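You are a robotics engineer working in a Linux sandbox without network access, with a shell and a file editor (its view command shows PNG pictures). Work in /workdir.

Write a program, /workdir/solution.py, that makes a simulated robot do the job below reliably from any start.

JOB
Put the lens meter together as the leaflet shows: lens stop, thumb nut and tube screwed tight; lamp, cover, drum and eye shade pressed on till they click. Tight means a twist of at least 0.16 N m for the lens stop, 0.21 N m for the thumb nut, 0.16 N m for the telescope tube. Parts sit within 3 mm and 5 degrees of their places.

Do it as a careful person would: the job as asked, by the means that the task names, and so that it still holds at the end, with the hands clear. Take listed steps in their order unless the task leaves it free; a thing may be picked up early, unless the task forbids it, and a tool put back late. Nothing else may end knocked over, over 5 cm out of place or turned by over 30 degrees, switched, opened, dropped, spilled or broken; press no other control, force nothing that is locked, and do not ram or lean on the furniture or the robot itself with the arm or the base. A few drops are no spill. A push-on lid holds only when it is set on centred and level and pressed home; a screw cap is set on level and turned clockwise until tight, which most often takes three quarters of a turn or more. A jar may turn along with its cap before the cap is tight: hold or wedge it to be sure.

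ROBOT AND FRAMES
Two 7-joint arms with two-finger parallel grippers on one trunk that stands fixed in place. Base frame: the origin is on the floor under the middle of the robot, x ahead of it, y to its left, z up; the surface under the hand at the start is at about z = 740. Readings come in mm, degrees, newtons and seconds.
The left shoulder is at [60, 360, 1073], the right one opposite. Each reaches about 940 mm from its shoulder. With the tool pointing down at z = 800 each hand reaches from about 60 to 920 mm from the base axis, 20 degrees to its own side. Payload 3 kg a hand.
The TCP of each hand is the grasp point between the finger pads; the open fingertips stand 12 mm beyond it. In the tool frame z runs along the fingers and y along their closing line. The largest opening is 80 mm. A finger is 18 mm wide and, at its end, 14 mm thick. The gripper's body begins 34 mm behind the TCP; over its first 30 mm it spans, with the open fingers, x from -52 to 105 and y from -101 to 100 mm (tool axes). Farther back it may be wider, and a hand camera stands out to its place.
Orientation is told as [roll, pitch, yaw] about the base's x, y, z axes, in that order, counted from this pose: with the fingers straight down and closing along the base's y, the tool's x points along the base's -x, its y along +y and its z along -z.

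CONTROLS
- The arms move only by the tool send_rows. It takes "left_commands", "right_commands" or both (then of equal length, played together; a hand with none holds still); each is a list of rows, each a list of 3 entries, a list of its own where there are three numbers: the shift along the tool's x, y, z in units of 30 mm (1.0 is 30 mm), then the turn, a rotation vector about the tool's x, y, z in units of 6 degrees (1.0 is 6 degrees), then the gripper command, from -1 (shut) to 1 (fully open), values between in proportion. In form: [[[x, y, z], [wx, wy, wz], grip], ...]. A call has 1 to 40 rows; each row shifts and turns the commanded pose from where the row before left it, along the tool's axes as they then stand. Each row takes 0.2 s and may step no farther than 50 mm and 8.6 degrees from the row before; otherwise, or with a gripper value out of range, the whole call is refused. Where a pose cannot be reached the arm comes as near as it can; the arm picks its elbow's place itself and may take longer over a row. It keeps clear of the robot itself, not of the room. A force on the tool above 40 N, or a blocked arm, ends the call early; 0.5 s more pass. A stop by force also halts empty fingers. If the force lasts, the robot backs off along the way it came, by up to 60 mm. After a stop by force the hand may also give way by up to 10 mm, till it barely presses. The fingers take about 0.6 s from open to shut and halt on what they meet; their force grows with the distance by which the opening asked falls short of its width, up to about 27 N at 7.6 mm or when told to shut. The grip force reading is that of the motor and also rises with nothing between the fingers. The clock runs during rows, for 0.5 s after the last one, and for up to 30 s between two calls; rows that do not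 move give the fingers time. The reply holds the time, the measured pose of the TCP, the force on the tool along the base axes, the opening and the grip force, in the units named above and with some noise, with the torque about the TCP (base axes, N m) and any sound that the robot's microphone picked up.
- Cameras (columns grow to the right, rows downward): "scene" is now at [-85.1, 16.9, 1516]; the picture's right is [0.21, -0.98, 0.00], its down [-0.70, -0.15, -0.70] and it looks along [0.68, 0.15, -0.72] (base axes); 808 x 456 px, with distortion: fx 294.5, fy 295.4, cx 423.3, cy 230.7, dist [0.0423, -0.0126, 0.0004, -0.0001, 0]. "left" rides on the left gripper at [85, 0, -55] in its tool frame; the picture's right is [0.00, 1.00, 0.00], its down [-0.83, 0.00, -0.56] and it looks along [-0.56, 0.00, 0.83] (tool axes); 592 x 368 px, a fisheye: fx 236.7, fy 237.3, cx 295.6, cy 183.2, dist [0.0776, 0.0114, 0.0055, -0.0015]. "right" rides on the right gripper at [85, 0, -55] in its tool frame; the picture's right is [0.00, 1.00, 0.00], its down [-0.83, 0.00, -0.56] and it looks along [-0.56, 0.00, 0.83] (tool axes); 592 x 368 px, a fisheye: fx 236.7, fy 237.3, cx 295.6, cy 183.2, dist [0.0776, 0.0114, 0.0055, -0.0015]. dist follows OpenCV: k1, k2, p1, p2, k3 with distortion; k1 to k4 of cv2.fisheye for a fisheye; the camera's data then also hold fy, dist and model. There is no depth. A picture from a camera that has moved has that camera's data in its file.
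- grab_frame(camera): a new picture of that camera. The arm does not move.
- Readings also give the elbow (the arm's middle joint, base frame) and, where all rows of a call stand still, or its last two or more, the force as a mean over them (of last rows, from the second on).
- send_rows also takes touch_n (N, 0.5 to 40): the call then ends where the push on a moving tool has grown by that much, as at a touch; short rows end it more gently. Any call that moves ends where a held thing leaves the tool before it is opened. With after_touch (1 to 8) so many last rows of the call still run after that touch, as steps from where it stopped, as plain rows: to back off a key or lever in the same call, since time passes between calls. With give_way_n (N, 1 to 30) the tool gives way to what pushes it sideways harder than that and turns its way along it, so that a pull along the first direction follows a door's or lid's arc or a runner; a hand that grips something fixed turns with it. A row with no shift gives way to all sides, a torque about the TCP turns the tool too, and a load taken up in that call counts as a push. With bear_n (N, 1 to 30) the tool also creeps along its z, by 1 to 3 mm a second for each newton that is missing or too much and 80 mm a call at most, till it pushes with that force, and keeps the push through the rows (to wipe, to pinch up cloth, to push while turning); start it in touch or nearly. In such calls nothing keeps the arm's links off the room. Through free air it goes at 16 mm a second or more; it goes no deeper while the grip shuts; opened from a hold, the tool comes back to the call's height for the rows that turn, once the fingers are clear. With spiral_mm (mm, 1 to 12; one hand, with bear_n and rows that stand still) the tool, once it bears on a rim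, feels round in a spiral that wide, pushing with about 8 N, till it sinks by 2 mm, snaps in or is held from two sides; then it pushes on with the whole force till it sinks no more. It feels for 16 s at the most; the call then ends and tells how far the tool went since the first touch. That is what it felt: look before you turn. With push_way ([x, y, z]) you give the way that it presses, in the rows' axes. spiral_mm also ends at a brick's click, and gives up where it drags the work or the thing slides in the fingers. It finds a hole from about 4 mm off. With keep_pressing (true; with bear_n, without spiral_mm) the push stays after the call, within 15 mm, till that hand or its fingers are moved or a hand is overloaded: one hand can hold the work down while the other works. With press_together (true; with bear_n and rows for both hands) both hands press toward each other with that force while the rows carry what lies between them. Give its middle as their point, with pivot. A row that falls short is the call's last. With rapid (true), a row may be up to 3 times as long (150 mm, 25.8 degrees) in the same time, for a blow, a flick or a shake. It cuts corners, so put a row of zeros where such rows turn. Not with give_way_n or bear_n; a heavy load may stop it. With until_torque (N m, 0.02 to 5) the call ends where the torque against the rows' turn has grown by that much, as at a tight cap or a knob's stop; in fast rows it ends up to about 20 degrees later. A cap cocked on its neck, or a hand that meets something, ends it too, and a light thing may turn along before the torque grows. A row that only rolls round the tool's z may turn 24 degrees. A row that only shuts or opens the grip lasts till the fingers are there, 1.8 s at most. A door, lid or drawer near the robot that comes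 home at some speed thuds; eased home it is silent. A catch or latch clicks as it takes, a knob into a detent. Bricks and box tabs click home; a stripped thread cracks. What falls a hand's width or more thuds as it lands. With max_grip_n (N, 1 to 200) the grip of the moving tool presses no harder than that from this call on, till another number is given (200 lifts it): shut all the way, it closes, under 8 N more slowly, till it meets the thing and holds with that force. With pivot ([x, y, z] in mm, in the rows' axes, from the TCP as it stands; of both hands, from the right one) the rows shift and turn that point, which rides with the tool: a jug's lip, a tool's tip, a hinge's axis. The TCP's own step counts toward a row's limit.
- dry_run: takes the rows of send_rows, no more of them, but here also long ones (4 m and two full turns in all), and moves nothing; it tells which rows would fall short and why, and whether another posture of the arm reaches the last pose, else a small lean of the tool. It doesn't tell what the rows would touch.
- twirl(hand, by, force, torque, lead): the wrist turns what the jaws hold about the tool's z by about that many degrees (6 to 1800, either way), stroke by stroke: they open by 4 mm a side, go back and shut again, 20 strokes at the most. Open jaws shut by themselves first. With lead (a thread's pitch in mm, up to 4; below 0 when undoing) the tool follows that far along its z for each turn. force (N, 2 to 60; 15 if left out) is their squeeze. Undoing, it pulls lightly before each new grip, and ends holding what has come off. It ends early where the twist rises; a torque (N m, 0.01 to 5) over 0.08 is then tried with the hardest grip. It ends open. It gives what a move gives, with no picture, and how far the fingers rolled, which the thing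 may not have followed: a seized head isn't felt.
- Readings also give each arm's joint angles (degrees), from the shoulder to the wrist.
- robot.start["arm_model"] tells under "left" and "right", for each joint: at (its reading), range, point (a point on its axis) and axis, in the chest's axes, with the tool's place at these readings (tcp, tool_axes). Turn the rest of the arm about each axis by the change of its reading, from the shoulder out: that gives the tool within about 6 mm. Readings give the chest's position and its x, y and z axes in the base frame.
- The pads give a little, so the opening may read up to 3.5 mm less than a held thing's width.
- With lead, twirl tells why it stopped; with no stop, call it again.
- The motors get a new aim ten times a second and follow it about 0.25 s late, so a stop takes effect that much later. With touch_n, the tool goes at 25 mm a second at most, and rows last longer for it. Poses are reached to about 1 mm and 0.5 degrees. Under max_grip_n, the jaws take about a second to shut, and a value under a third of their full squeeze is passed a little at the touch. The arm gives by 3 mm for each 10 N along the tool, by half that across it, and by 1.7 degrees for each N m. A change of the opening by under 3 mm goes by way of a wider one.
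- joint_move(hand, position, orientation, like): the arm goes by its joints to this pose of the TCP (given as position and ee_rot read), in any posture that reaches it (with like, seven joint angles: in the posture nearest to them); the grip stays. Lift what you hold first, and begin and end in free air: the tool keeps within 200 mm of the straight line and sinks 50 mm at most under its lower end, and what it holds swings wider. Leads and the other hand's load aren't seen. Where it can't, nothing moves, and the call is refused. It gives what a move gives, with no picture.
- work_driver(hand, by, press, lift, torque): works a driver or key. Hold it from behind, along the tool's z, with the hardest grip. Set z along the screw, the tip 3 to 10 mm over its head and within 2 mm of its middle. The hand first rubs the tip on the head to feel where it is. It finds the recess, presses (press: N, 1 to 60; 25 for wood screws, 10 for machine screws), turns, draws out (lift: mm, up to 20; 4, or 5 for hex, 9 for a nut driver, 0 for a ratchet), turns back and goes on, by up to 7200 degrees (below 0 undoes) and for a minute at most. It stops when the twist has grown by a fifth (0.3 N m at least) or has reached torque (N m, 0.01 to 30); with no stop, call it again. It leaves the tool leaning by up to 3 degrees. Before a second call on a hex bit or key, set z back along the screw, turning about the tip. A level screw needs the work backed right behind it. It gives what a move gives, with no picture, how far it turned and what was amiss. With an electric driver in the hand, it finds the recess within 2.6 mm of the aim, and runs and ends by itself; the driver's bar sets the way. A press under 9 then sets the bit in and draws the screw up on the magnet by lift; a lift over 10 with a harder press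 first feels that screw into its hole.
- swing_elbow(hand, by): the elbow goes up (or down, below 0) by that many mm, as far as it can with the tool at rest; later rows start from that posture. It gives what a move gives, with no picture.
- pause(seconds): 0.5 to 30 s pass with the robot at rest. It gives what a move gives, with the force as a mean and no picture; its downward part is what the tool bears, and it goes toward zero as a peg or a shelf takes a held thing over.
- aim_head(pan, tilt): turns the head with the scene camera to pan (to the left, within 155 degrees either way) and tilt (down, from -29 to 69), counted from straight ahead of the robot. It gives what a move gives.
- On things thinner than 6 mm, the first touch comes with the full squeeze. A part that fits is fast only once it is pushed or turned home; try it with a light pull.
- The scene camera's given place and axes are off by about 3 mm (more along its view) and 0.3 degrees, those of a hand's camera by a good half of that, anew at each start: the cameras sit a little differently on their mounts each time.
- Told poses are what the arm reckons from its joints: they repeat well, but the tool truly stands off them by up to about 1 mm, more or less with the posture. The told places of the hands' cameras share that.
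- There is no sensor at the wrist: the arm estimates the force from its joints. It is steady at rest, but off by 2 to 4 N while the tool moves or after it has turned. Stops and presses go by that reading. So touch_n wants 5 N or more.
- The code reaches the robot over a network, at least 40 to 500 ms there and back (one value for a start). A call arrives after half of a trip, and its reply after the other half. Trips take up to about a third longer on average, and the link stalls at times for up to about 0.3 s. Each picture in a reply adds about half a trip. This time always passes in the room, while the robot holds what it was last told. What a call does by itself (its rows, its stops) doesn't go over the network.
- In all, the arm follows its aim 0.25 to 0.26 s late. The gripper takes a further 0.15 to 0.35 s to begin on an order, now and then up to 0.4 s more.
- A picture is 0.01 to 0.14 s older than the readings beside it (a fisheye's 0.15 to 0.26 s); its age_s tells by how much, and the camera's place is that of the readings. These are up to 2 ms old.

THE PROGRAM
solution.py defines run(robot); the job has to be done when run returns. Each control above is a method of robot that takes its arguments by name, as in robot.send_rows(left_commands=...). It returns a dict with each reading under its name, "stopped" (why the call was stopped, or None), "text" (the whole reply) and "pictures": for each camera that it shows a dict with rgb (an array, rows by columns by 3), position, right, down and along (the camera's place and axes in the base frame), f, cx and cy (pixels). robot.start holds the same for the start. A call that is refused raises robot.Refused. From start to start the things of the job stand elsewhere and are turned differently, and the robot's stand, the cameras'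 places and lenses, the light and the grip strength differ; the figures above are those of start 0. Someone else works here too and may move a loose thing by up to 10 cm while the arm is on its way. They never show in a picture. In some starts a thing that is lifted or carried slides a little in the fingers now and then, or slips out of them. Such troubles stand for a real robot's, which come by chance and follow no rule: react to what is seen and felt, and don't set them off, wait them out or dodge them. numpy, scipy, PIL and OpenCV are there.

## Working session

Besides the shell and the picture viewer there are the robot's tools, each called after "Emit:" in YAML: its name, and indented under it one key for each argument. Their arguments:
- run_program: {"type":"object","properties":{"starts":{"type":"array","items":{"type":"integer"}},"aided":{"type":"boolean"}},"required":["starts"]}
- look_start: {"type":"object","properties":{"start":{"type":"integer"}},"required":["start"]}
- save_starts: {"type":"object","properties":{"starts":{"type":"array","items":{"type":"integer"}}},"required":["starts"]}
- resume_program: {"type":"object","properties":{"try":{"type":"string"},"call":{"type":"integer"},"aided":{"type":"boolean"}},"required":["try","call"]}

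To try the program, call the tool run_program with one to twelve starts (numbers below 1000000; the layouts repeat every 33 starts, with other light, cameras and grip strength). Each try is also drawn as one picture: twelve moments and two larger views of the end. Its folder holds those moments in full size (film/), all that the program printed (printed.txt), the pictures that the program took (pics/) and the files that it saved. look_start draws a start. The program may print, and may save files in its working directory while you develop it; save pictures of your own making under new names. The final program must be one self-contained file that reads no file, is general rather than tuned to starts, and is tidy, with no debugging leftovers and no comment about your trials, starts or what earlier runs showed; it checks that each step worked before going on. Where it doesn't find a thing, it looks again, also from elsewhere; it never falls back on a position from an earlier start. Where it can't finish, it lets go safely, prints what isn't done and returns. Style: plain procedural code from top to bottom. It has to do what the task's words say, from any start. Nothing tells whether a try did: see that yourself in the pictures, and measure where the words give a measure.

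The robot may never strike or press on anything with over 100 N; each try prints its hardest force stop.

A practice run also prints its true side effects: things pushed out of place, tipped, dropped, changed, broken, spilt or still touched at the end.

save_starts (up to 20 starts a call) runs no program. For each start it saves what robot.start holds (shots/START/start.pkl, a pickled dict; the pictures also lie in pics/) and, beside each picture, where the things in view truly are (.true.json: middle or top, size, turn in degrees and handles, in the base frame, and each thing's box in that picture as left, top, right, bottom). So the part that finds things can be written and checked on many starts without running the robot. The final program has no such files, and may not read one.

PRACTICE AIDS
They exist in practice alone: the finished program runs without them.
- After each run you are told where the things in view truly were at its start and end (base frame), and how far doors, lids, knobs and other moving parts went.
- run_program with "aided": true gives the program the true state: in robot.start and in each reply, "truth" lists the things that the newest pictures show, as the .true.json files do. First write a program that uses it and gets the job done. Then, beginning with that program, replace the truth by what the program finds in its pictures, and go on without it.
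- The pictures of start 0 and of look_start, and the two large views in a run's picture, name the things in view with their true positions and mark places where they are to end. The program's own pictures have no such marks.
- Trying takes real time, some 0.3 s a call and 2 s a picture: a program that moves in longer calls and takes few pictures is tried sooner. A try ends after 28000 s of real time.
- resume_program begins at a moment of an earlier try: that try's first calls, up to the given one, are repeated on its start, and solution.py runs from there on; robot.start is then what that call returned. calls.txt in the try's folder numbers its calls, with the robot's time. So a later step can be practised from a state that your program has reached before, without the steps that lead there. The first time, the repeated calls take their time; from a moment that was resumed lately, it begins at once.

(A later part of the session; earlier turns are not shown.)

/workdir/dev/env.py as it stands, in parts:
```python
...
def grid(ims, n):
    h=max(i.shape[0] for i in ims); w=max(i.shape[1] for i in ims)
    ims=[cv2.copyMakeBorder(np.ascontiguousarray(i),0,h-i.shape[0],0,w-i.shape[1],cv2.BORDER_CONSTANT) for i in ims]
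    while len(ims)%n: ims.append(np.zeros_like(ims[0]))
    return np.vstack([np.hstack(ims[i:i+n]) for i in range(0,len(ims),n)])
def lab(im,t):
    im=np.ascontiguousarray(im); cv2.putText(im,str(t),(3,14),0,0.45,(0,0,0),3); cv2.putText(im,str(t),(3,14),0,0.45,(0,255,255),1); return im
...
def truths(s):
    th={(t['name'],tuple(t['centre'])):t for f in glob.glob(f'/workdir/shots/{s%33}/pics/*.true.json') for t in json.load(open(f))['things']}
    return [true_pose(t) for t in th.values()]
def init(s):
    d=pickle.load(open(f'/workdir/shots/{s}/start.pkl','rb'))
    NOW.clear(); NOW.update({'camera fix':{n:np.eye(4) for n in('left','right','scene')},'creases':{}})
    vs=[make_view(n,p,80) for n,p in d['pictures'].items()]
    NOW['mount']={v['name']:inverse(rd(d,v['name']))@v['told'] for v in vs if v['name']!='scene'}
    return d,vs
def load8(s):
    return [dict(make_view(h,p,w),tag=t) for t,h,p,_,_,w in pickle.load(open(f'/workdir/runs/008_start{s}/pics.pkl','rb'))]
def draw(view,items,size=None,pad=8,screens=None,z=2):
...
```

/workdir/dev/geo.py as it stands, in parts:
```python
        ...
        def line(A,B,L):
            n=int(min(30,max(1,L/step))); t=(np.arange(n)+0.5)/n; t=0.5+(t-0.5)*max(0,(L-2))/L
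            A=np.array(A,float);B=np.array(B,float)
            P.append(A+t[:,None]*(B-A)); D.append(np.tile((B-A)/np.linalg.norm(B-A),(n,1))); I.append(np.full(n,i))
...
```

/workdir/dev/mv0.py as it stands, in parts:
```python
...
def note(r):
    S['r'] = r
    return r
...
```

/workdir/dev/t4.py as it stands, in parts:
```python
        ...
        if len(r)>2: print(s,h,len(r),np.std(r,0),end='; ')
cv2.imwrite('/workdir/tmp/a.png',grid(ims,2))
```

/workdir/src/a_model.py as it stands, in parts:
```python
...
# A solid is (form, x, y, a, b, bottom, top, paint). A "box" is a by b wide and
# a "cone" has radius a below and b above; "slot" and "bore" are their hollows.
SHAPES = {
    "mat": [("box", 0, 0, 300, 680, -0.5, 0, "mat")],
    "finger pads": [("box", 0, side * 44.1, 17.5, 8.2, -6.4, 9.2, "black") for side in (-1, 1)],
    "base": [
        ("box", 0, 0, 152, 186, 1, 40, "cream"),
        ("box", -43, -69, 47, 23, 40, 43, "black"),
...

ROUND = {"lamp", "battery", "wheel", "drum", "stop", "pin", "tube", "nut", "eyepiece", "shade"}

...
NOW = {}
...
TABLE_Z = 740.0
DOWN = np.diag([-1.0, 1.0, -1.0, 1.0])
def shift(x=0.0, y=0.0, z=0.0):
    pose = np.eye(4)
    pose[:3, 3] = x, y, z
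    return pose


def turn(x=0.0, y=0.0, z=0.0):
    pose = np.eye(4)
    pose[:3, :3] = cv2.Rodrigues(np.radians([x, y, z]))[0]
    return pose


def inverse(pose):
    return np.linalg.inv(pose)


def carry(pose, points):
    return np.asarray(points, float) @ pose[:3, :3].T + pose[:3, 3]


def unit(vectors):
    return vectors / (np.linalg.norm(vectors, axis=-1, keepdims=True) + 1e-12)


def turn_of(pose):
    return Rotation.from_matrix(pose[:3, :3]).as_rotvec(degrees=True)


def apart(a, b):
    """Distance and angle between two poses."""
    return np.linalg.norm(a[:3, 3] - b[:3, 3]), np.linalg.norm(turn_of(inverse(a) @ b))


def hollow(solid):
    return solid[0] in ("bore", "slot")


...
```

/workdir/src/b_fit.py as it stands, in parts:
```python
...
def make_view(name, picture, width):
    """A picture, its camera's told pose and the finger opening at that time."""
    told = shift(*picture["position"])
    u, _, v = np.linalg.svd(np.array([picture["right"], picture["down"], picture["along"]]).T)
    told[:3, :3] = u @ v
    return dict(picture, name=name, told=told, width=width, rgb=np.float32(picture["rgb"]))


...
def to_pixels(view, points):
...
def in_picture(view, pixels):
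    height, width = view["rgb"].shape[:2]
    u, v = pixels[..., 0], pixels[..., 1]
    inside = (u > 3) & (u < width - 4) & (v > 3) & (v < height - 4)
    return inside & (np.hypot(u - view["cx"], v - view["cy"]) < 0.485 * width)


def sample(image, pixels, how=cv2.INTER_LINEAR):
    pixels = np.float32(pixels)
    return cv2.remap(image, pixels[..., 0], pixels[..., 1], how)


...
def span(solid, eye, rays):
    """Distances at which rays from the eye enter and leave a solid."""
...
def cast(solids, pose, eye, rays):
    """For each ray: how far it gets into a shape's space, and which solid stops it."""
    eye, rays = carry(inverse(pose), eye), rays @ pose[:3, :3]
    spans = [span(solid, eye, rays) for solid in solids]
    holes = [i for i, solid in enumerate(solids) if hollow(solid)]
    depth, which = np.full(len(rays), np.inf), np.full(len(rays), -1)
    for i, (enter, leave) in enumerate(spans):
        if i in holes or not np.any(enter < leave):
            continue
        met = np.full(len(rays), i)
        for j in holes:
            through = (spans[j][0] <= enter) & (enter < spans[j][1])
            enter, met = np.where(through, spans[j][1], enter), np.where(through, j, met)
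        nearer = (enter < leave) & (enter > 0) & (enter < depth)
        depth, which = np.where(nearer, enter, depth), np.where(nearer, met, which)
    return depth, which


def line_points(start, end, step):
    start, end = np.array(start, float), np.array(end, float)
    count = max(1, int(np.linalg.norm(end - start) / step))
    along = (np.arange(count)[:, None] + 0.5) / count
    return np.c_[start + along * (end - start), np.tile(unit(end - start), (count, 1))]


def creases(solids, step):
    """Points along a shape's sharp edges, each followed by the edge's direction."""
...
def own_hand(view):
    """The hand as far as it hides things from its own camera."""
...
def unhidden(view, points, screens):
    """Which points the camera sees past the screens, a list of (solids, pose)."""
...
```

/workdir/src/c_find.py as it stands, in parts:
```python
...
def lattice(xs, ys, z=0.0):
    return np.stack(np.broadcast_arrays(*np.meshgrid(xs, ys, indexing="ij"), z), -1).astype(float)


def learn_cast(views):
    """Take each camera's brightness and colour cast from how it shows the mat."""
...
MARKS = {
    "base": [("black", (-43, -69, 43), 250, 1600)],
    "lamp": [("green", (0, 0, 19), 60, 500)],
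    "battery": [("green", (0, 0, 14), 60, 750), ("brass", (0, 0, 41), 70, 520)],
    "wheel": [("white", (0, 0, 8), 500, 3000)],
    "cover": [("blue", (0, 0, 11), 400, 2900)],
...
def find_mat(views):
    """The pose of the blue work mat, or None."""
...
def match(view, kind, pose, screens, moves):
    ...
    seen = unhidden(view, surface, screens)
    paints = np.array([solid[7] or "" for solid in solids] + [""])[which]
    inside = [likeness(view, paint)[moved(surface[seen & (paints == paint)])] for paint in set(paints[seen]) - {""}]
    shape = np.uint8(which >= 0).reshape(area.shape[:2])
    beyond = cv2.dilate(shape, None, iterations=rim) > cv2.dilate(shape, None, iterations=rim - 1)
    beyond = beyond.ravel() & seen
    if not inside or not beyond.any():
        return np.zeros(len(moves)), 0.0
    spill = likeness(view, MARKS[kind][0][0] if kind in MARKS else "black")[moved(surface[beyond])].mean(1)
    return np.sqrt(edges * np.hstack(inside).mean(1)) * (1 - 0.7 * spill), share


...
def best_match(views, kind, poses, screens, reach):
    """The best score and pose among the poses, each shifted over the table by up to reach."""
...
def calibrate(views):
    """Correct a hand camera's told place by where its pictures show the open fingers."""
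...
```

```bash
cd /workdir && cat > dev/t6.py <<'E'
from env import *
ims=[]
for s in (2,4,9,11):
    d,vs=init(s); NOW['cast']={}; V=load8(s); NOW['mat']=find_mat(V[:3]); V=V[1:8]; learn_cast(V)
    for h in ('left','right'): calibrate([v for v in V if v['name']==h])
    NOW['mat'],f=fit(SHAPES['mat'],NOW['mat'],V,[20,20,0,0,0,3],(8,5,3,2)); print(s,NOW['mat'][:3,3],turn_of(NOW['mat']),f)
    P=carry(NOW['mat'],lattice(np.arange(330,-240,-1.5),np.arange(620,-720,-1.5)))
    out=np.zeros(P.shape,np.float32); best=np.full(P.shape[:2],1e9)
    for v in V:
        ok=unhidden(v,P.reshape(-1,3),[own_hand(v)]).reshape(best.shape); dd=np.linalg.norm(P-v['told'][:3,3],axis=2); m=ok&(dd<best)
        out[m]=sample(v['rgb'],to_pixels(v,P))[m]; best[m]=dd[m]
    im=np.ascontiguousarray(np.uint8(out.clip(0,255))[...,::-1])
    for x in range(-200,301,100): cv2.line(im,(0,int((330-x)/1.5)),(12,int((330-x)/1.5)),(0,0,255)); cv2.putText(im,str(x),(14,int((330-x)/1.5)+4),0,0.35,(0,0,255))
    for y in range(-700,601,100):
        cv2.putText(im,str(y),(int((620-y)/1.5)-10,375),0,0.35,(0,0,255))
        for x in range(-200,301,100): cv2.circle(im,(int((620-y)/1.5),int((330-x)/1.5)),1,(0,0,255),-1)
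    ims.append(lab(im,s))
cv2.imwrite('/workdir/tmp/a.png',grid(ims,2))
E
cd dev && python t6.py
```

```text
2 [626.77  89.81 740.  ] [ 0.   -0.    0.01] 0.603843640331481
4 [ 628.12 -112.28  740.  ] [-0.   -0.    0.07] 0.5443636527646258
9 [728.24 -11.05 740.  ] [ 0. -0. -0.] 0.6101037152102514
11 [477.52 239.33 740.  ] [-0.   -0.   -0.19] 0.4909929436292829
```

View /workdir/tmp/a.png

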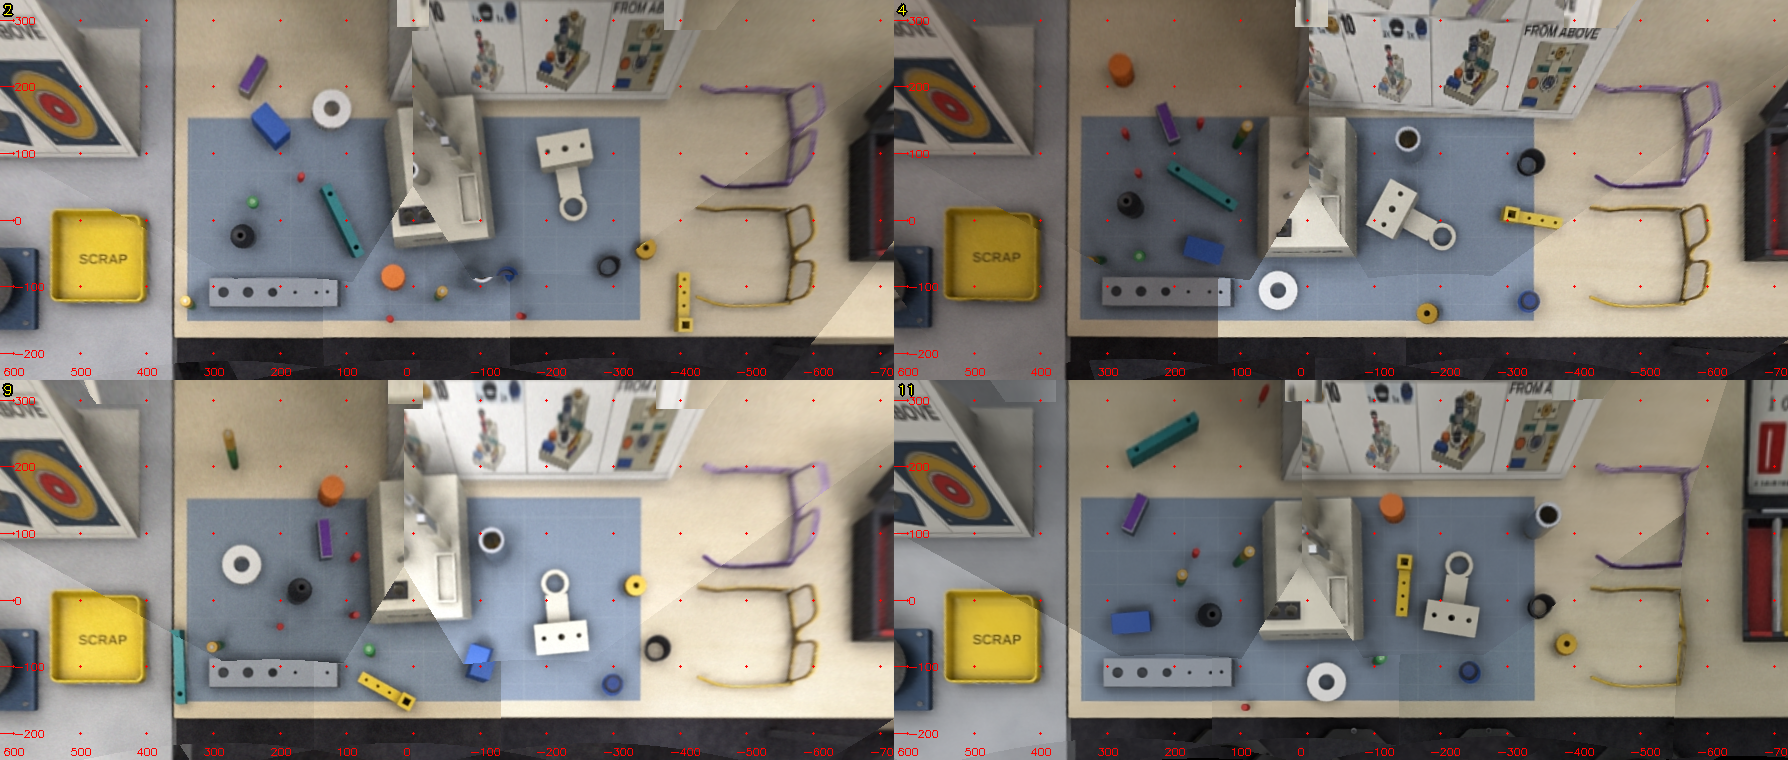

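```bash
cd /workdir && cat > dev/t7.py <<'E'
from env import *
ims=[]
SHAPES['leaflet']=[("box",148.5,0,297,420,-0.5,0,"white")]; MARKS['leaflet']=[("white",)]
for s in (0,1,2,4,9,11):
    d,vs=init(s); NOW['cast']={}; V=load8(s); NOW['mat']=find_mat(V[:3]); V=V[1:8]; learn_cast(V)
    for h in ('left','right'): calibrate([v for v in V if v['name']==h])
    NOW['mat'],f=fit(SHAPES['mat'],NOW['mat'],V,[20,20,0,0,0,3],(8,5,3,2))
    M=NOW['mat']; B=truths(s)[0][1]; scr=[(SHAPES['base'],B)]
    H=[("box",0,0,36,170,-0.5,0,None)]
    T,f=fit(H,M@shift(-103,210,24),V[2:5],[10,10,10,0,0,2],(6,4,3,2,2)); print(s,'holder',(inverse(M)@T)[:3,3],f,end=' ')
    ims.append(draw(V[2],[(H,T)],400))
    t=time.time()
    near=[v for v in V if in_picture(v,to_pixels(v,carry(M,[200,-170,50])))]
    sc,L=best_match(near,'leaflet',[M@shift(170+dx,-170+dy)@turn(z=a)@turn(y=-60) for a in(-4,-2,0,2,4) for dx in(-16,16) for dy in (-16,16)],scr,15)
    L,f=fit(SHAPES['leaflet'],L,near,[10,10,0,0,3,3],(4,3,2),screens=scr)
    print('leaflet',sc,(inverse(M)@L)[:3,3],Rotation.from_matrix(L[:3,:3]).as_euler('xyz',degrees=True),f,time.time()-t)
    ims.append(draw(V[4],[(SHAPES['leaflet'],L)],z=0.9))
cv2.imwrite('/workdir/tmp/a.png',np.vstack([cv2.resize(grid(ims[::2],3),(1599,300)),grid(ims[1::2],3)]))
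E
cd dev && python t7.py
```

```text
0 holder [-103.54  206.42   29.72] 0.3298276956662968 leaflet 0.5470028772470314 [ 169.61 -169.07   -0.  ] [ -0.   -58.9   -0.12] 0.6705795661652645 0.4387061595916748
1 holder [-102.68  205.81   16.52] 0.17231407269687074 leaflet 0.495965385106352 [ 176.8  -150.36    0.  ] [  0.06 -63.43  -0.96] 0.6853160046542642 0.5247159004211426
2 holder [-102.6   210.57   25.02] 0.19540842470358794 leaflet 0.4938067255165875 [ 182.5  -170.08    0.  ] [  0.17 -62.99  -1.09] 0.7145681285771117 0.35820531845092773
4 holder [-110.31  207.77   24.49] 0.44271995026222516 leaflet 0.4801369675269587 [ 154.58 -192.57   -0.  ] [  0.   -58.86   0.  ] 0.6081403497568724 0.5232234001159668
9 holder [-105.26  204.35   32.52] 0.23333456460060878 leaflet 0.5793290813822016 [ 181.99 -172.09    0.  ] [ -0.   -63.3    0.04] 0.6756796268875771 0.3636636734008789
11 holder [-99.9  206.74  17.97] 0.20607250217991552 leaflet 0.4025991134832983 [ 182.22 -172.48    0.  ] [  0.02 -62.28  -0.19] 0.7358153937320058 0.5562806129455566
```

View /workdir/tmp/a.png

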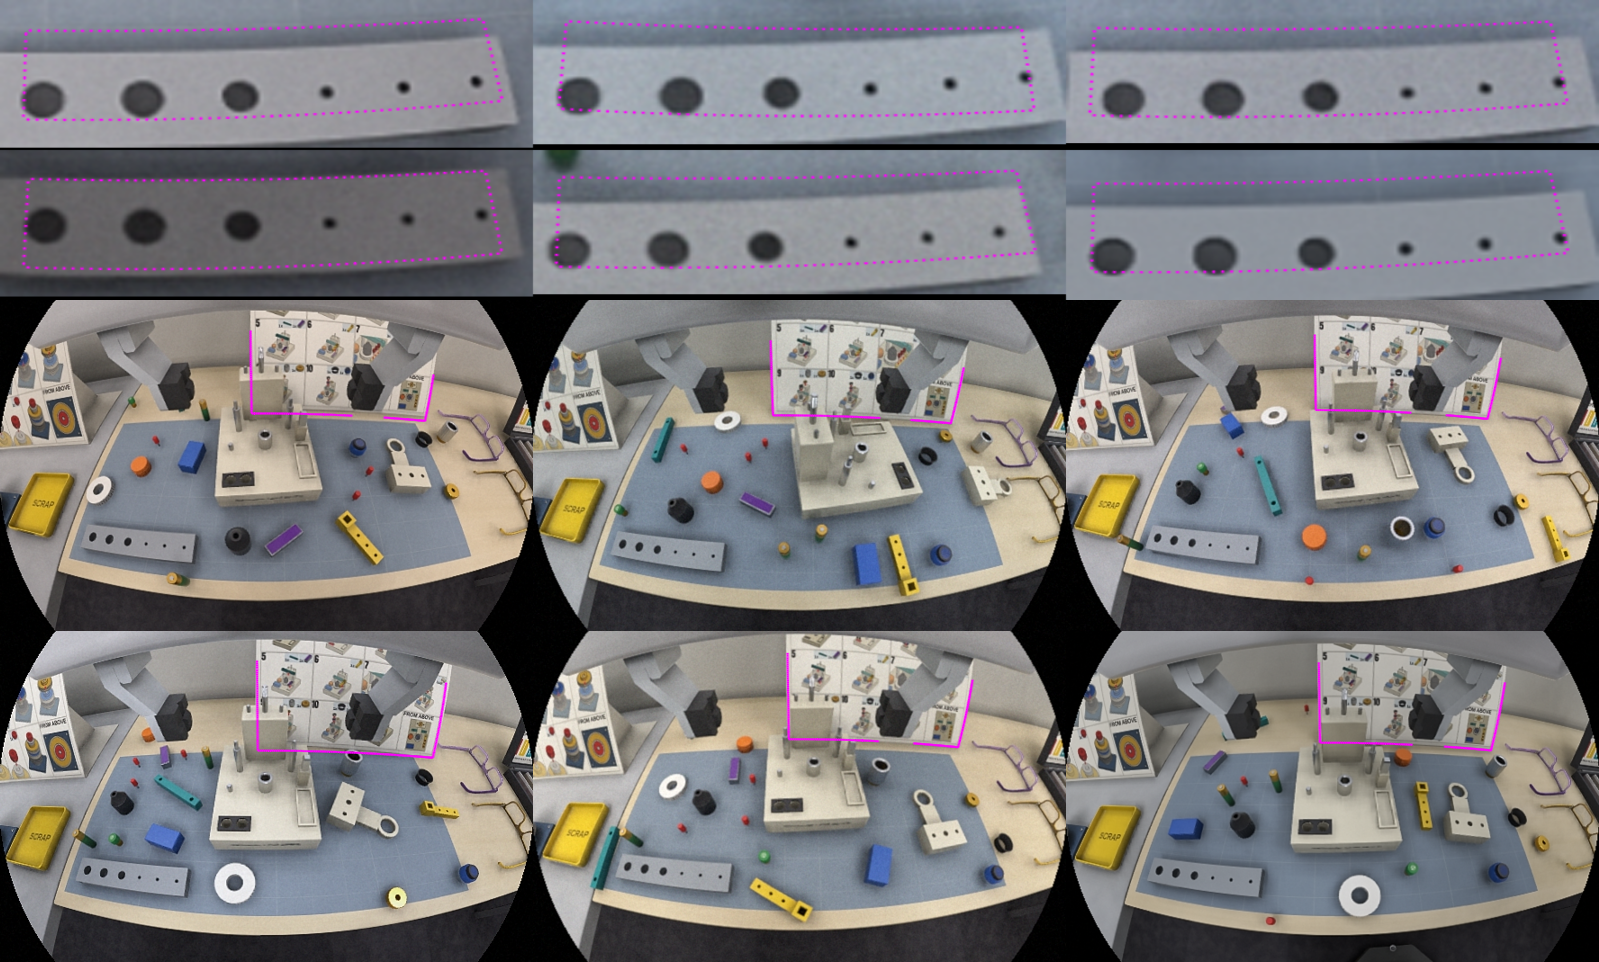

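```bash
cd /workdir && python - <<'E'
import re
p='src/a_model.py'; s=open(p).read()
old=s[s.index('    "base": ['):s.index('    "lamp":')]
new='''    "leaflet": [("box", 148.5, 0, 297, 420, -0.5, 0, "white")],
    "base": [
        ("box", 0, 0, 152, 186, 1, 40, "cream"),
        ("box", -43, -69, 47, 23, 40, 43, "black"),
        ("box", 0, 71, 66, 38, 40, 124, "cream"),
        ("cone", 0, 71, 4, 4, 124, 166, None),
        ("cone", -24, 71, 3, 3, 124, 136, None),
        ("cone", 24, 71, 3, 3, 124, 136, None),
        ("cone", 0, -7, 11, 11, 40, 65, None),
        ("cone", -42, 30, 5.5, 5.5, 40, 88, None),
        ("cone", 42, 30, 5.5, 5.5, 40, 88, None),
        ("cone", -42, 30, 3, 3, 88, 102, None),
        ("cone", 42, 30, 3, 3, 88, 102, None),
        ("box", 58, 5, 15.6, 15.6, 40, 72, "cream"),
        ("box", 58, 5, 10, 10, 72, 96, None),
        ("cone", -54, -11, 4, 4, 40, 51, None),
        ("box", 58, -42, 25.6, 63.6, 40, 45, "cream"),
        ("slot", 58, -42, 19.2, 57.2, 40, 45, None),
        ("bore", -54, -69, 7.5, 7.5, 10, 43, None),
        ("bore", -32, -69, 7.5, 7.5, 10, 43, None),
        ("bore", 0, -7, 6.4, 6.4, 45, 65, "black"),
    ],
'''
s=s.replace(old,new)
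s=s.replace('''"slot" and "bore" are their hollows.''','''a "slot" or "bore" is a hollow of such a
# form in the solids just before it.''')
s=s.replace('''("box", 0, side * 44.1, 17.5, 8.2, -6.4, 9.2, "black")''','''("box", 0.4, side * 44.1, 17.5, 8.2, -5.6, 10, "black")''')
s=s.replace('''ROUND = {''','''# What else stands on the bench, counted from the mat: the rack, the glasses and
# their case, the scrap tray, the next job's leaflet and the wall.
FIXTURES = [
    ("box", -111, 205, 44, 198, 0, 19, None),
    ("box", 38, -450, 350, 64, 0, 30, None),
    ("box", 38, -535, 350, 110, 0, 52, None),
    ("box", 30, -750, 200, 200, 0, 45, None),
    ("box", 200, -750, 160, 200, 0, 230, None),
    ("box", -55, 590, 145, 395, 0, 35, None),
    ("box", 110, 620, 60, 440, 0, 100, None),
    ("box", 200, 620, 120, 440, 0, 265, None),
    ("box", 520, 0, 160, 1800, 0, 600, None),
]

# The hand behind its fingers, in the tool frame: body, plug, camera and wrist.
HAND = [
    ("box", 0, 0, 41, 204, -46, -34, None),
    ("box", 0, 0, 52, 206, -70, -46, None),
    ("box", 0, 0, 64, 206, -126, -70, None),
    ("box", -39, 0, 28, 44, -84, -43, None),
    ("box", 93, 0, 46, 48, -100, -46, None),
    ("box", 50, 0, 40, 44, -105, -68, None),
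    ("box", -45, 0, 88, 52, -155, -112, None),
    ("box", 0, 0, 90, 90, -250, -105, None),
]

ROUND = {''')
open(p,'w').write(s)
p='src/b_fit.py'; s=open(p).read()
old=s[s.index('    spans = [span(solid'):s.index('def line_points')]
new='''    depth, which = np.full(len(rays), np.inf), np.full(len(rays), -1)
    holes = []
    for i in reversed(range(len(solids))):
        enter, leave = span(solids[i], eye, rays)
        if hollow(solids[i]):
            holes = [(i, enter, leave)] + (holes if holes and holes[0][0] == i + 1 else [])
        elif np.any(enter < leave):
            met = np.full(len(rays), i)
            for j, opens, ends in holes:
                through = (opens <= enter) & (enter < ends)
                enter, met = np.where(through, ends, enter), np.where(through, j, met)
            nearer = (enter < leave) & (enter > 0) & (enter < depth)
            depth, which = np.where(nearer, enter, depth), np.where(nearer, met, which)
    return depth, which


'''
s=s.replace(old,new); open(p,'w').write(s)
p='src/c_find.py'; s=open(p).read()
s=s.replace('''MARKS[kind][0][0] if kind in MARKS else "black"''','''MARKS[kind][0][0] if kind in MARKS else solids[0][7]''')
open(p,'w').write(s)
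E
cat > src/d_room.py <<'E'
# ---------------------------------------------------------------- room for the hand

MARGINS = (1, 2, 4, 7, 11, 16)


def placed(solids, x, y, z):
    return [(s[0], s[1] + x, s[2] + y, s[3], s[4], s[5] + z, s[6] + z, s[7]) for s in solids]


def meter():
    """The solids of the base and of all that sits on it."""
    return SHAPES["base"] + [s for kind, seat in NOW["fitted"] for s in placed(SHAPES[kind], *seat)]


def standing(but=None):
    """The meter and the loose parts, as a list of (solids, pose)."""
    loose = [(SHAPES[part["kind"]], part["pose"]) for part in NOW["loose"] if part is not but]
    return loose + ([(meter(), NOW["base"])] if NOW["base"] is not None else [])


def relief(but=None):
    """Maps of how high things stand on the bench, widened by each of the margins."""
    sheet = [("box", x, 0, 12, 430, 0, 5, None) for x in range(0, 301, 10)]
    layers = [carry(pose, creases([solid], 4.0)[:, :3])
              for solids, pose in [(FIXTURES, NOW["mat"]), (sheet, NOW["leaflet"]), *standing(but)]
              for solid in solids if not hollow(solid)]
    heights = np.full((1400, 2400), TABLE_Z, np.float32)
    for points in sorted(layers, key=lambda points: points[:, 2].max()):
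        hull = cv2.convexHull(np.int32(np.rint(points[:, 1::-1] + [1200, 0])))
        cv2.fillConvexPoly(heights, hull, points[:, 2].max())
    maps = []
    for growth in np.diff((0, *MARGINS)):
        heights = cv2.dilate(heights, cv2.getStructuringElement(cv2.MORPH_ELLIPSE, (2 * growth + 1,) * 2))
        maps.append(heights)
    return maps


def skin(solids, step):
    """Points all over the faces of boxes."""
    found = []
    for _, x, y, a, b, bottom, top, _ in solids:
        ends = (x - a / 2, x + a / 2), (y - b / 2, y + b / 2), (bottom, top)
        points = np.stack(np.meshgrid(*[np.linspace(*end, int(np.ptp(end) / step) + 2) for end in ends]), -1)
        outer = np.ones(points.shape[:3], bool)
        outer[1:-1, 1:-1, 1:-1] = False
        found.append(points[outer])
    return np.vstack(found)


def fingers(opening):
    return skin([("box", 0, side * (opening + thick) / 2, wide, thick, back, front, None) for side in (-1, 1)
                 for wide, thick, back, front in ((18, 14, 2, 12), (19, 18, -10, 2), (20, 22, -20, -10),
                                                  (21, 26.5, -34, -20))], 5)


def sunk(heights, poses, points):
    """For each pose, how far the points that ride with it reach down into a height map."""
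    poses = np.float32(poses)
    x, y, z = np.moveaxis(poses[:, :3, :3] @ np.float32(points).T + poses[:, :3, 3:], 1, 0)
    return (heights[np.int32(x + 0.5).clip(0, 1399), np.int32(y + 1200.5).clip(0, 2399)] - z).max(1)


def crowding(maps, poses, opening):
    """For each tool pose, a cost that grows as the hand nears things; infinite where it meets them."""
    body, tips = skin(HAND, 7), fingers(opening)
    cost = np.zeros(len(poses))
    for heights, margin, tip_cost, body_cost in zip(maps, MARGINS, (np.inf, 3, 1.2, 0.4, 0.1, 0.05),
                                                    (np.inf, 8, 3, 1, 0.4, 0.2)):
        free = np.isfinite(cost)
        cost[free] += (np.where(sunk(heights, poses[free], tips) > -1, tip_cost, 0)
                       + np.where(sunk(heights, poses[free], body) > -margin, body_cost, 0))
    return cost


# ---------------------------------------------------------------- reach of the arms


def yaw_of(poses):
    """The turn of a tool about the vertical, told by its closing line."""
    return np.degrees(np.arctan2(-poses[..., 0, 1], poses[..., 1, 1]))


def wrapped(angles):
    return (angles + 180) % 360 - 180


def side_of(hand):
    return 1 if hand == "left" else -1


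def bearing(hand, poses):
    away = poses[..., :2, 3] - carry(NOW["chest"], NOW["arms"][hand]["point"][0])[:2]
    return np.degrees(np.arctan2(away[..., 1], away[..., 0]))


def wound(hand, poses):
    """The yaw of tool poses, counted so that the wrist can turn straight from one to another."""
    middle_yaw = bearing(hand, poses) - 45 * side_of(hand)
    return middle_yaw + wrapped(yaw_of(poses) - middle_yaw)


def chain(hand, angles):
    """For rows of joint angles: the joints' points, their axes and the tool's pose."""
    arm = NOW["arms"][hand]
    pose, points, axes = np.tile(NOW["chest"], (len(angles), 1, 1)), [], []
    for change, point, axis in zip((angles - arm["at"]).T, arm["point"], arm["axis"]):
        points.append(pose[:, :3, :3] @ point + pose[:, :3, 3])
        axes.append(pose[:, :3, :3] @ axis)
        step = np.tile(np.eye(4), (len(angles), 1, 1))
        step[:, :3, :3] = Rotation.from_rotvec(np.outer(change, axis), degrees=True).as_matrix()
        step[:, :3, 3] = point - step[:, :3, :3] @ point
        pose = pose @ step
    return np.stack(points, 1), np.stack(axes, 1), pose @ arm["tool"]


def postures(hand, poses):
    """Joint angles, elbow up, for tool poses, and whether each is reached."""
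    limits, side = np.array(NOW["arms"][hand]["range"]).T, side_of(hand)
    angles = np.tile([0.0, 30, 0, 100, 0, 50, 0], (len(poses), 1))
    angles[:, 0] = -side * bearing(hand, poses)
    angles[:, 6] = side * (wound(hand, poses) - bearing(hand, poses))
    ease = np.array([1, 1, 0.35, 1, 1, 1, 1])
    for _ in range(14):
        points, axes, tools = chain(hand, angles)
        turns = Rotation.from_matrix(poses[:, :3, :3] @ tools[:, :3, :3].swapaxes(1, 2)).as_rotvec()
        error = np.c_[(poses - tools)[:, :3, 3] / 300, turns]
        slopes = np.dstack([np.cross(axes, tools[:, None, :3, 3] - points) / 300, axes]) * ease[:, None]
        step = slopes @ np.linalg.solve(slopes.swapaxes(1, 2) @ slopes + 1e-3 * np.eye(6), error[..., None])
        step = np.degrees(step[..., 0]) * ease
        angles = np.clip(angles + step / np.maximum(1, abs(step).max(1, keepdims=True) / 20), *limits)
    return angles, abs(error).max(1) < 0.003


def strain(hand, maps, poses):
    """For each tool pose, a cost that grows near the arm's limits; infinite beyond them."""
    angles, reached = postures(hand, poses)
    low, high = np.array(NOW["arms"][hand]["range"]).T
    low[3] = 36
    spare = np.minimum(angles - low, high - angles)
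    points = chain(hand, angles)[0]
    for share in (0, 0.2, 0.4, 0.6, 0.8):
        forearm = np.tile(np.eye(4), (len(poses), 1, 1))
        forearm[:, :3, 3] = points[:, 4] + share * (points[:, 3] - points[:, 4])
        reached &= sunk(maps[-1], forearm, 62 * unit(lattice(*[np.arange(-3, 4)] * 2, -2.5))) < -8
    cost = (np.maximum(0, 1 - spare / 25) ** 2).sum(1) * 3 + (angles[:, 4] / 70) ** 2
    return np.where(reached & (spare.min(1) > 4), cost, np.inf)


def trouble(hand, maps, poses, opening):
    cost = crowding(maps, poses, opening)
    free = np.isfinite(cost)
    if free.any():
        cost[free] += strain(hand, maps, poses[free])
    return cost
E
cat > src/e_move.py <<'E'
# ---------------------------------------------------------------- moving

HANDS = ("left", "right")


class Setback(Exception):
    """A step went otherwise than planned."""


def call(control, **arguments):
    reply = getattr(NOW["robot"], control)(**arguments)
    NOW["reading"] = reply
    note_reply(control, arguments, reply)  #dbg
    return reply


def reading(hand, what):
    return np.array(NOW["reading"][f"{hand}_{what}"], float)


def tool(hand):
    pose = shift(*reading(hand, "position"))
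    pose[:3, :3] = Rotation.from_euler("xyz", reading(hand, "ee_rot"), degrees=True).as_matrix()
    return pose @ DOWN


def look(hand):
    picture = NOW["robot"].grab_frame(camera=hand)["pictures"][hand]
    view = make_view(hand, picture, float(reading(hand, "gripper_width")))
    note_view(view)  #dbg
    return view


def way(start, end, shares, spin=0.0):
    """Poses at shares of the straight way between two; of the turn, spin goes about the vertical."""
    rest = turn_of(inverse(start) @ turn(z=-spin) @ end)
    poses = np.array([turn(z=spin * share) @ start @ turn(*rest * share) for share in shares])
    poses[:, :3, 3] = start[:3, 3] + np.outer(shares, (end - start)[:3, 3])
    return poses


def eased(start, end, spin=0.0):
    """A way, cut into rows, that starts and ends gently."""
    distance = apart(start, end)[0]
    angle = np.hypot(spin, apart(start, turn(z=-spin) @ end)[1])
    count = int(np.ceil(max(distance / 30, angle / 5, 0.55 * np.sqrt(distance), 1)))
    return list(way(start, end, (1 - np.cos(np.pi * np.arange(1, count + 1) / count)) / 2, spin))


def rows_through(hand, poses):
    steps = [inverse(one) @ two for one, two in zip([NOW["aim"][hand], *poses], poses)]
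    grip = float(np.clip(NOW["opening"][hand] / 40 - 1, -1, 1))
    return [[(step[:3, 3] / 30).tolist(), (turn_of(step) / 6).tolist(), grip] for step in steps]


def play(hand, poses, **options):
    """Send the tool through the poses, one a row; give why it stopped early, if it did."""
    for first in range(0, len(poses), 40):
        some = poses[first:first + 40]
        stopped = call("send_rows", **{f"{hand}_commands": rows_through(hand, some)}, **options)["stopped"]
        distance, angle = apart(tool(hand), some[-1])
        NOW["aim"][hand] = tool(hand) if stopped or distance > 1.5 or angle > 1 else some[-1]
        if stopped:
            return stopped
    return None


def follow(hand, poses):
    """Move through free air."""
    stopped = play(hand, poses + poses[-1:])
    distance, angle = apart(tool(hand), poses[-1])
    if stopped or distance > 4 or angle > 2.5:
        raise Setback(f"the {hand} hand did not get where it was sent")


def glide(hand, pose):
    follow(hand, eased(NOW["aim"][hand], pose))


def rise(hand, height):
    play(hand, eased(NOW["aim"][hand], shift(z=height) @ NOW["aim"][hand]))


def set_fingers(hand, opening, **options):
    NOW["opening"][hand] = opening
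    play(hand, [NOW["aim"][hand]] * 2, **options)


def falls_short(hand, poses):
    reply = NOW["robot"].dry_run(**{f"{hand}_commands": rows_through(hand, poses)})
    note("dry", {k: v for k, v in reply.items() if "short" in k})  #dbg
    return bool(reply.get(f"{hand} hand would fall short"))


def travel(hand, goal, load=None):
    """Go up as far as needed, across and down to the goal; load are points of what the hand holds."""
    start, heights = NOW["aim"][hand], relief()[-1]
    spin = wound(hand, goal) - wound(hand, start)
    points = np.vstack([skin(HAND, 12), fingers(80), fingers(20)] + ([] if load is None else [load]))
    path = way(start, goal, np.linspace(0, 1, 50), spin)
    level = min((path[:, 2, 3] + sunk(heights, path, points)).max() + 18, 1100)
    over = [shift(z=max(0, level - pose[2, 3])) @ pose for pose in (start, goal)]
    if not falls_short(hand, [*way(*over, np.linspace(0, 1, 12), spin), goal]):
        follow(hand, eased(start, over[0]) + eased(*over, spin) + eased(over[1], goal))
        return
    over = [shift(z=max(0, 1060 - pose[2, 3])) @ pose for pose in (start, goal)]
    play(hand, eased(start, over[0]))
    turned = Rotation.from_matrix((over[1] @ DOWN)[:3, :3]).as_euler("xyz", degrees=True)
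    try:
        call("joint_move", hand=hand, position=over[1][:3, 3].tolist(), orientation=turned.tolist(),
             like=postures(hand, goal[None])[0][0].tolist())
    except NOW["robot"].Refused as refusal:
        raise Setback(f"the {hand} arm finds no way there") from refusal
    NOW["aim"][hand] = tool(hand)
    glide(hand, goal)


def park(hand):
    pose = shift(330, 470 * side_of(hand), 1060) @ DOWN
    if apart(NOW["aim"][hand], pose)[0] > 20:
        travel(hand, pose)


def take_turn(hand):
    """Get the other hand out of this one's way."""
    park(HANDS[hand == "left"])
E
grep -rh -i "short" runs/007_start7/log.txt runs/007_start7/printed.txt | cut -c1-700 | head -8
```

```text
(no output)
```

```bash
cd /workdir && grep -rh -i "fall short" runs/*/log.txt runs/*/printed.txt | cut -c1-600 | head -5
cat > src/f_plan.py <<'E'
# ---------------------------------------------------------------- the leaflet's steps

# The part, its seat in the base's frame, and the height at which it first meets the meter.
STEPS = [
    ("lamp", (0, -7, 52), 65),
    ("battery", (-54, -69, 10), 43),
    ("battery", (-32, -69, 10), 43),
    ("wheel", (0, -7, 40), 77),
    ("cover", (-43, -69, 40), 59),
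    ("drum", (-54, -11, 40), 51),
    ("stop", (0, -7, 53), 77),
    ("table", (0, 30, 88), 102),
    ("pad", (58, -42, 40), 45),
    ("arm", (58, 5, 72), 97),
    ("pin", (58, -23, 72.5), 84),
    ("pin", (58, -42, 72.5), 84),
    ("pin", (58, -61, 72.5), 84),
    ("bridge", (0, 71, 124), 167),
    ("tube", (0, -7, 125), 134),
    ("nut", (0, 71, 150), 167),
    ("eyepiece", (0, -7, 156.5), 170),
    ("shade", (0, -7, 182.5), 188.5),
]
PRESSED = {"lamp", "cover", "drum", "shade"}
TWISTS = {"stop": 0.16, "nut": 0.21, "tube": 0.16}

# Where a part is held: x, y, height of the fingertips, yaw of the hand, width there.
GRIPS = {
    "lamp": [(0, 0, 15, 0, 16)],
    "battery": [(0, 0, 36, 0, 14)],
    "wheel": [(0, 0, 3, 0, 56)],
    "cover": [(0, 0, 7, 0, 29), (0, 0, 7, 90, 53)],
    "drum": [(0, 0, 7, 0, 33)],
    "stop": [(0, 0, 16, 0, 33)],
    "table": [(x, 0, 3, yaw, 14) for x in (45, 48) for yaw in (0, 180)],
    "pad": [(0, y, 6.6, 90, 18) for y in (0, -10, 10)] + [(0, 0, 6.6, 0, 56)],
    "arm": [(0, y, 2.5, yaw, width) for y, width in ((0, 20), (-30, 16)) for yaw in (90, 270)],
    "pin": [(0, 0, 13.5, 0, 10)],
    "bridge": [(0, 0, 12, yaw, 42) for yaw in (0, 180)] + [(0, -5, 10, yaw, 72) for yaw in (90, 270)],
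    "tube": [(0, 0, 24, 0, 32)],
    "nut": [(0, 0, 3, 0, 30)],
    "eyepiece": [(0, 0, 15.5, 0, 30)],
    "shade": [(0, 0, 2.5, 0, 38)],
}
PITCHES = (0, 8, -8, 16, -16, 24, -24, 31, -32, -42)


def like_yaws(kind):
    """The turns about its own axis that leave a part as it is."""
    count = 36 if kind in ROUND else 1 if kind in ("arm", "bridge") else 2
    return np.array([turn(z=360 * i / count) for i in range(count)])


def grips(kind):
    """Tool poses in the part's frame, each with the width held and a cost."""
    found = []
    for x, y, tips, yaw, width in GRIPS[kind]:
        for pitch in PITCHES:
            height = tips + 12 * np.cos(np.radians(pitch)) + 9 * abs(np.sin(np.radians(pitch)))
            cost = abs(pitch) / 20 + (pitch / 25) ** 2 + abs(y) / 15 + max(0, width - 50) / 10
            found.append((shift(x, y, height) @ turn(z=yaw) @ turn(y=-pitch) @ DOWN, width, cost))
    return found


def plan(part, seat):
    """The hand, the grip and the tool poses by which a part best gets to its seat."""
    kind, maps, best = part["kind"], relief(but=part), {"cost": np.inf}
    for grip, width, cost in sorted(grips(kind), key=lambda entry: entry[2]):
        picks = part["pose"] @ like_yaws(kind) @ grip
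        puts = NOW["base"] @ shift(*seat) @ like_yaws(kind) @ grip
        for hand in HANDS:
            if cost >= best["cost"]:
                return best
            put_costs = trouble(hand, maps, puts, width + 6)
            if kind in TWISTS:
                put_costs = np.max([np.roll(put_costs, i) for i in range(-3, 4)], 0)
            put_cost = put_costs + abs(wound(hand, puts) - bearing(hand, puts)) / 400
            put = puts[put_cost.argmin()]
            pick_cost = trouble(hand, maps, picks, min(80, width + 10))
            pick_cost += abs(wound(hand, picks) - wound(hand, put)) / 300
            total = cost + put_cost.min() + pick_cost.min() + 0.3 * (hand != NOW["hand"])
            if total < best["cost"]:
                best = dict(cost=total, hand=hand, grip=grip, width=width, pick=picks[pick_cost.argmin()], put=put)
                best["parts"] = cost, pick_cost.min(), put_cost.min()  #dbg
    return best
E
cat >> dev/env.py <<'E'
def note(*a,**k): pass
note_reply=note_view=note
def world(s):
    "room from start pictures + truth"
    d,vs=init(s); m=find_mat(vs); NOW['mat']=m; NOW['leaflet']=m@shift(170,-170)@turn(y=-61)
    NOW['reading']=d; NOW['chest']=shift(*d['chest position']); NOW['arms']={h:dict(d['arm_model'][h],tool=inverse(NOW['chest'])@tool(h)) for h in HANDS}
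    tr=truths(s); NOW['base']=[T for k,T in tr if k=='base'][0]; NOW['loose']=[dict(kind=k,pose=T) for k,T in tr if k!='base']; NOW['fitted']=[]; NOW['hand']='left'
E
cat > dev/t8.py <<'E'
from env import *
for s in map(int,sys.argv[1:]):
    world(s); t=time.time(); o=[]
    for kind,seat,entry in STEPS:
        c=[p for p in NOW['loose'] if p['kind']==kind] or [dict(kind=kind,pose=NOW['mat']@shift(-170,-390))]
        p=plan(c[0],seat)
        if p['cost']<np.inf:
            pitch=np.degrees(np.arcsin(-p['grip'][2,0])); y=wrapped(yaw_of(inverse(NOW['base'])@p['put'])-90)
            o.append(f"{kind[:3]}:{p['hand'][0]}{pitch:.0f}/{y:.0f}"+(f"({p['parts'][1]:.0f},{p['parts'][2]:.0f})" if max(p['parts'][1:])>2.5 else ''))
        else: o.append(kind+':NONE')
        NOW['loose']=[q for q in NOW['loose'] if q is not c[0]]; NOW['fitted'].append((kind,seat))
    print(s,NOW['base'][:2,3].round(),round(yaw_of(NOW['base'])+90),' '.join(o),round(time.time()-t),'s')
E
cd dev && python t8.py 7 0 1 6 9
```

```text
{'stopped': None, 'text': 'right hand would fall short: row 1 (row 1: the arm is stretched; short by 628.0 mm and 0.0 degrees; no clear posture reaches the last pose from here)', 'right hand would fall short': 'row 1 (row 1: the arm is stretched; short by 628.0 mm and 0.0 degrees; no clear posture reaches the last pose from here)', 'truth': [{'name': 'meter base', 'centre': [603.0, 62.0, 823.0], 'size': [152.0, 186.0, 167.0], 'yaw': -91.0, 'tilt': 0, 'foot_top_z': [740.0, 907.0]}, {'name': 'battery', 'centre': [759.0, 166.0, 764.0], 'size': [14.0, 14.0, 49.0], 'yaw': -75.0, 'tilt': 0, 'foot_toTraceback (most recent call last):
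  File "/workdir/dev/t8.py", line 6, in <module>
    p=plan(c[0],seat)
  File "/workdir/src/f_plan.py", line 74, in plan
    put_costs = trouble(hand, maps, puts, width + 6)
  File "/workdir/src/d_room.py", line 153, in trouble
    cost[free] += strain(hand, maps, poses[free])
                  ~~~~~~^^^^^^^^^^^^^^^^^^^^^^^^^
  File "/workdir/src/d_room.py", line 144, in strain
    reached &= sunk(maps[-1], forearm, 62 * unit(lattice(*[np.arange(-3, 4)] * 2, -2.5))) < -8
               ~~~~^^^^^^^^^^^^^^^^^^^^^^^^^^^^^^^^^^^^^^^^^^^^^^^^^^^^^^^^^^^^^^^^^^^^^^
  File "/workdir/src/d_room.py", line 59, in sunk
    x, y, z = np.moveaxis(poses[:, :3, :3] @ np.float32(points).T + poses[:, :3, 3:], 1, 0)
                          ~~~~~~~~~~~~~~~~~^~~~~~~~~~~~~~~~~~~~~~
ValueError: matmul: Input operand 1 has a mismatch in its core dimension 0, with gufunc signature (n?,k),(k,m?)->(n?,m?) (size 7 is different from 3)
```

```bash
cd /workdir && python - <<'E'
p='src/d_room.py'; s=open(p).read()
s=s.replace("""    points = chain(hand, angles)[0]
""","""    points = chain(hand, angles)[0]
    underside = 62 * unit(lattice(*[np.arange(-3, 4)] * 2, -2.5)).reshape(-1, 3)
""").replace("62 * unit(lattice(*[np.arange(-3, 4)] * 2, -2.5))) < -8","underside) < -8")
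open(p,'w').write(s)
E
cd dev && python t8.py 7 0 1 6 9
```

```text
7 [603.  62.] -1 lam:l8/0 bat:l-0/-30 bat:l-0/-60 whe:l24/-20 cov:l-24/-180 dru:l16/-60 sto:l8/0 tab:l8/-90(0,4) pad:NONE arm:l8/0 pin:l-0/-10 pin:l-0/0 pin:l-0/0 bri:l-0/-90 tub:l8/-30 nut:l8/-20 eye:l-0/-30 sha:l8/-30 5 s
0 [733. 152.] 4 lam:l31/-20(4,0) bat:l-0/-20 bat:l-0/-110 whe:l24/-20(1,5) cov:l-0/0 dru:l16/-60 sto:l8/0 tab:l16/-90(0,3) pad:NONE arm:l8/0 pin:l-0/0 pin:l-0/0 pin:l-0/0 bri:l-0/90 tub:l-0/-20 nut:l-0/-20 eye:l-0/-20 sha:l-0/-20 5 s
1 [666. -42.] 97 lam:l-16/150 bat:l-0/-140 bat:l-0/-110 wheel:NONE cov:r-0/0(5,0) dru:l8/-70 sto:r8/-10 tab:l8/-90 pad:r-16/-180(1,13) arm:l-0/-180 pin:l-0/170 pin:l8/170 pin:l16/170 bri:r-0/-90 tub:r-0/-70 nut:r-0/-60 eye:l-0/-130 sha:r-0/-70 6 s
6 [ 616. -343.] 181 lam:r8/0 bat:r-0/-160 bat:r16/-120(0,4) whe:r24/-20(1,6) cov:r-16/0(5,1) dru:r-8/110 sto:r8/-10 tab:r-8/90(1,4) pad:NONE arm:NONE pin:r-0/170 pin:r24/0(3,1) pin:r-0/-180 bri:r-0/90 tub:r-0/-180 nut:r-0/-180 eye:r-0/-180 sha:r-0/-180 6 s
9 [788. -18.] 3 lam:r8/0 bat:l31/-30 bat:l-0/-110 whe:l16/-20(0,6) cov:l-0/0 dru:l31/-40(14,1) sto:l16/-10 tab:l16/-90(0,4) pad:NONE arm:r-0/-180 pin:l16/-10 pin:r-0/0 pin:l8/-10 bri:r24/0 tub:r8/20 nut:NONE eye:r8/20 sha:r8/20 8 s
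```

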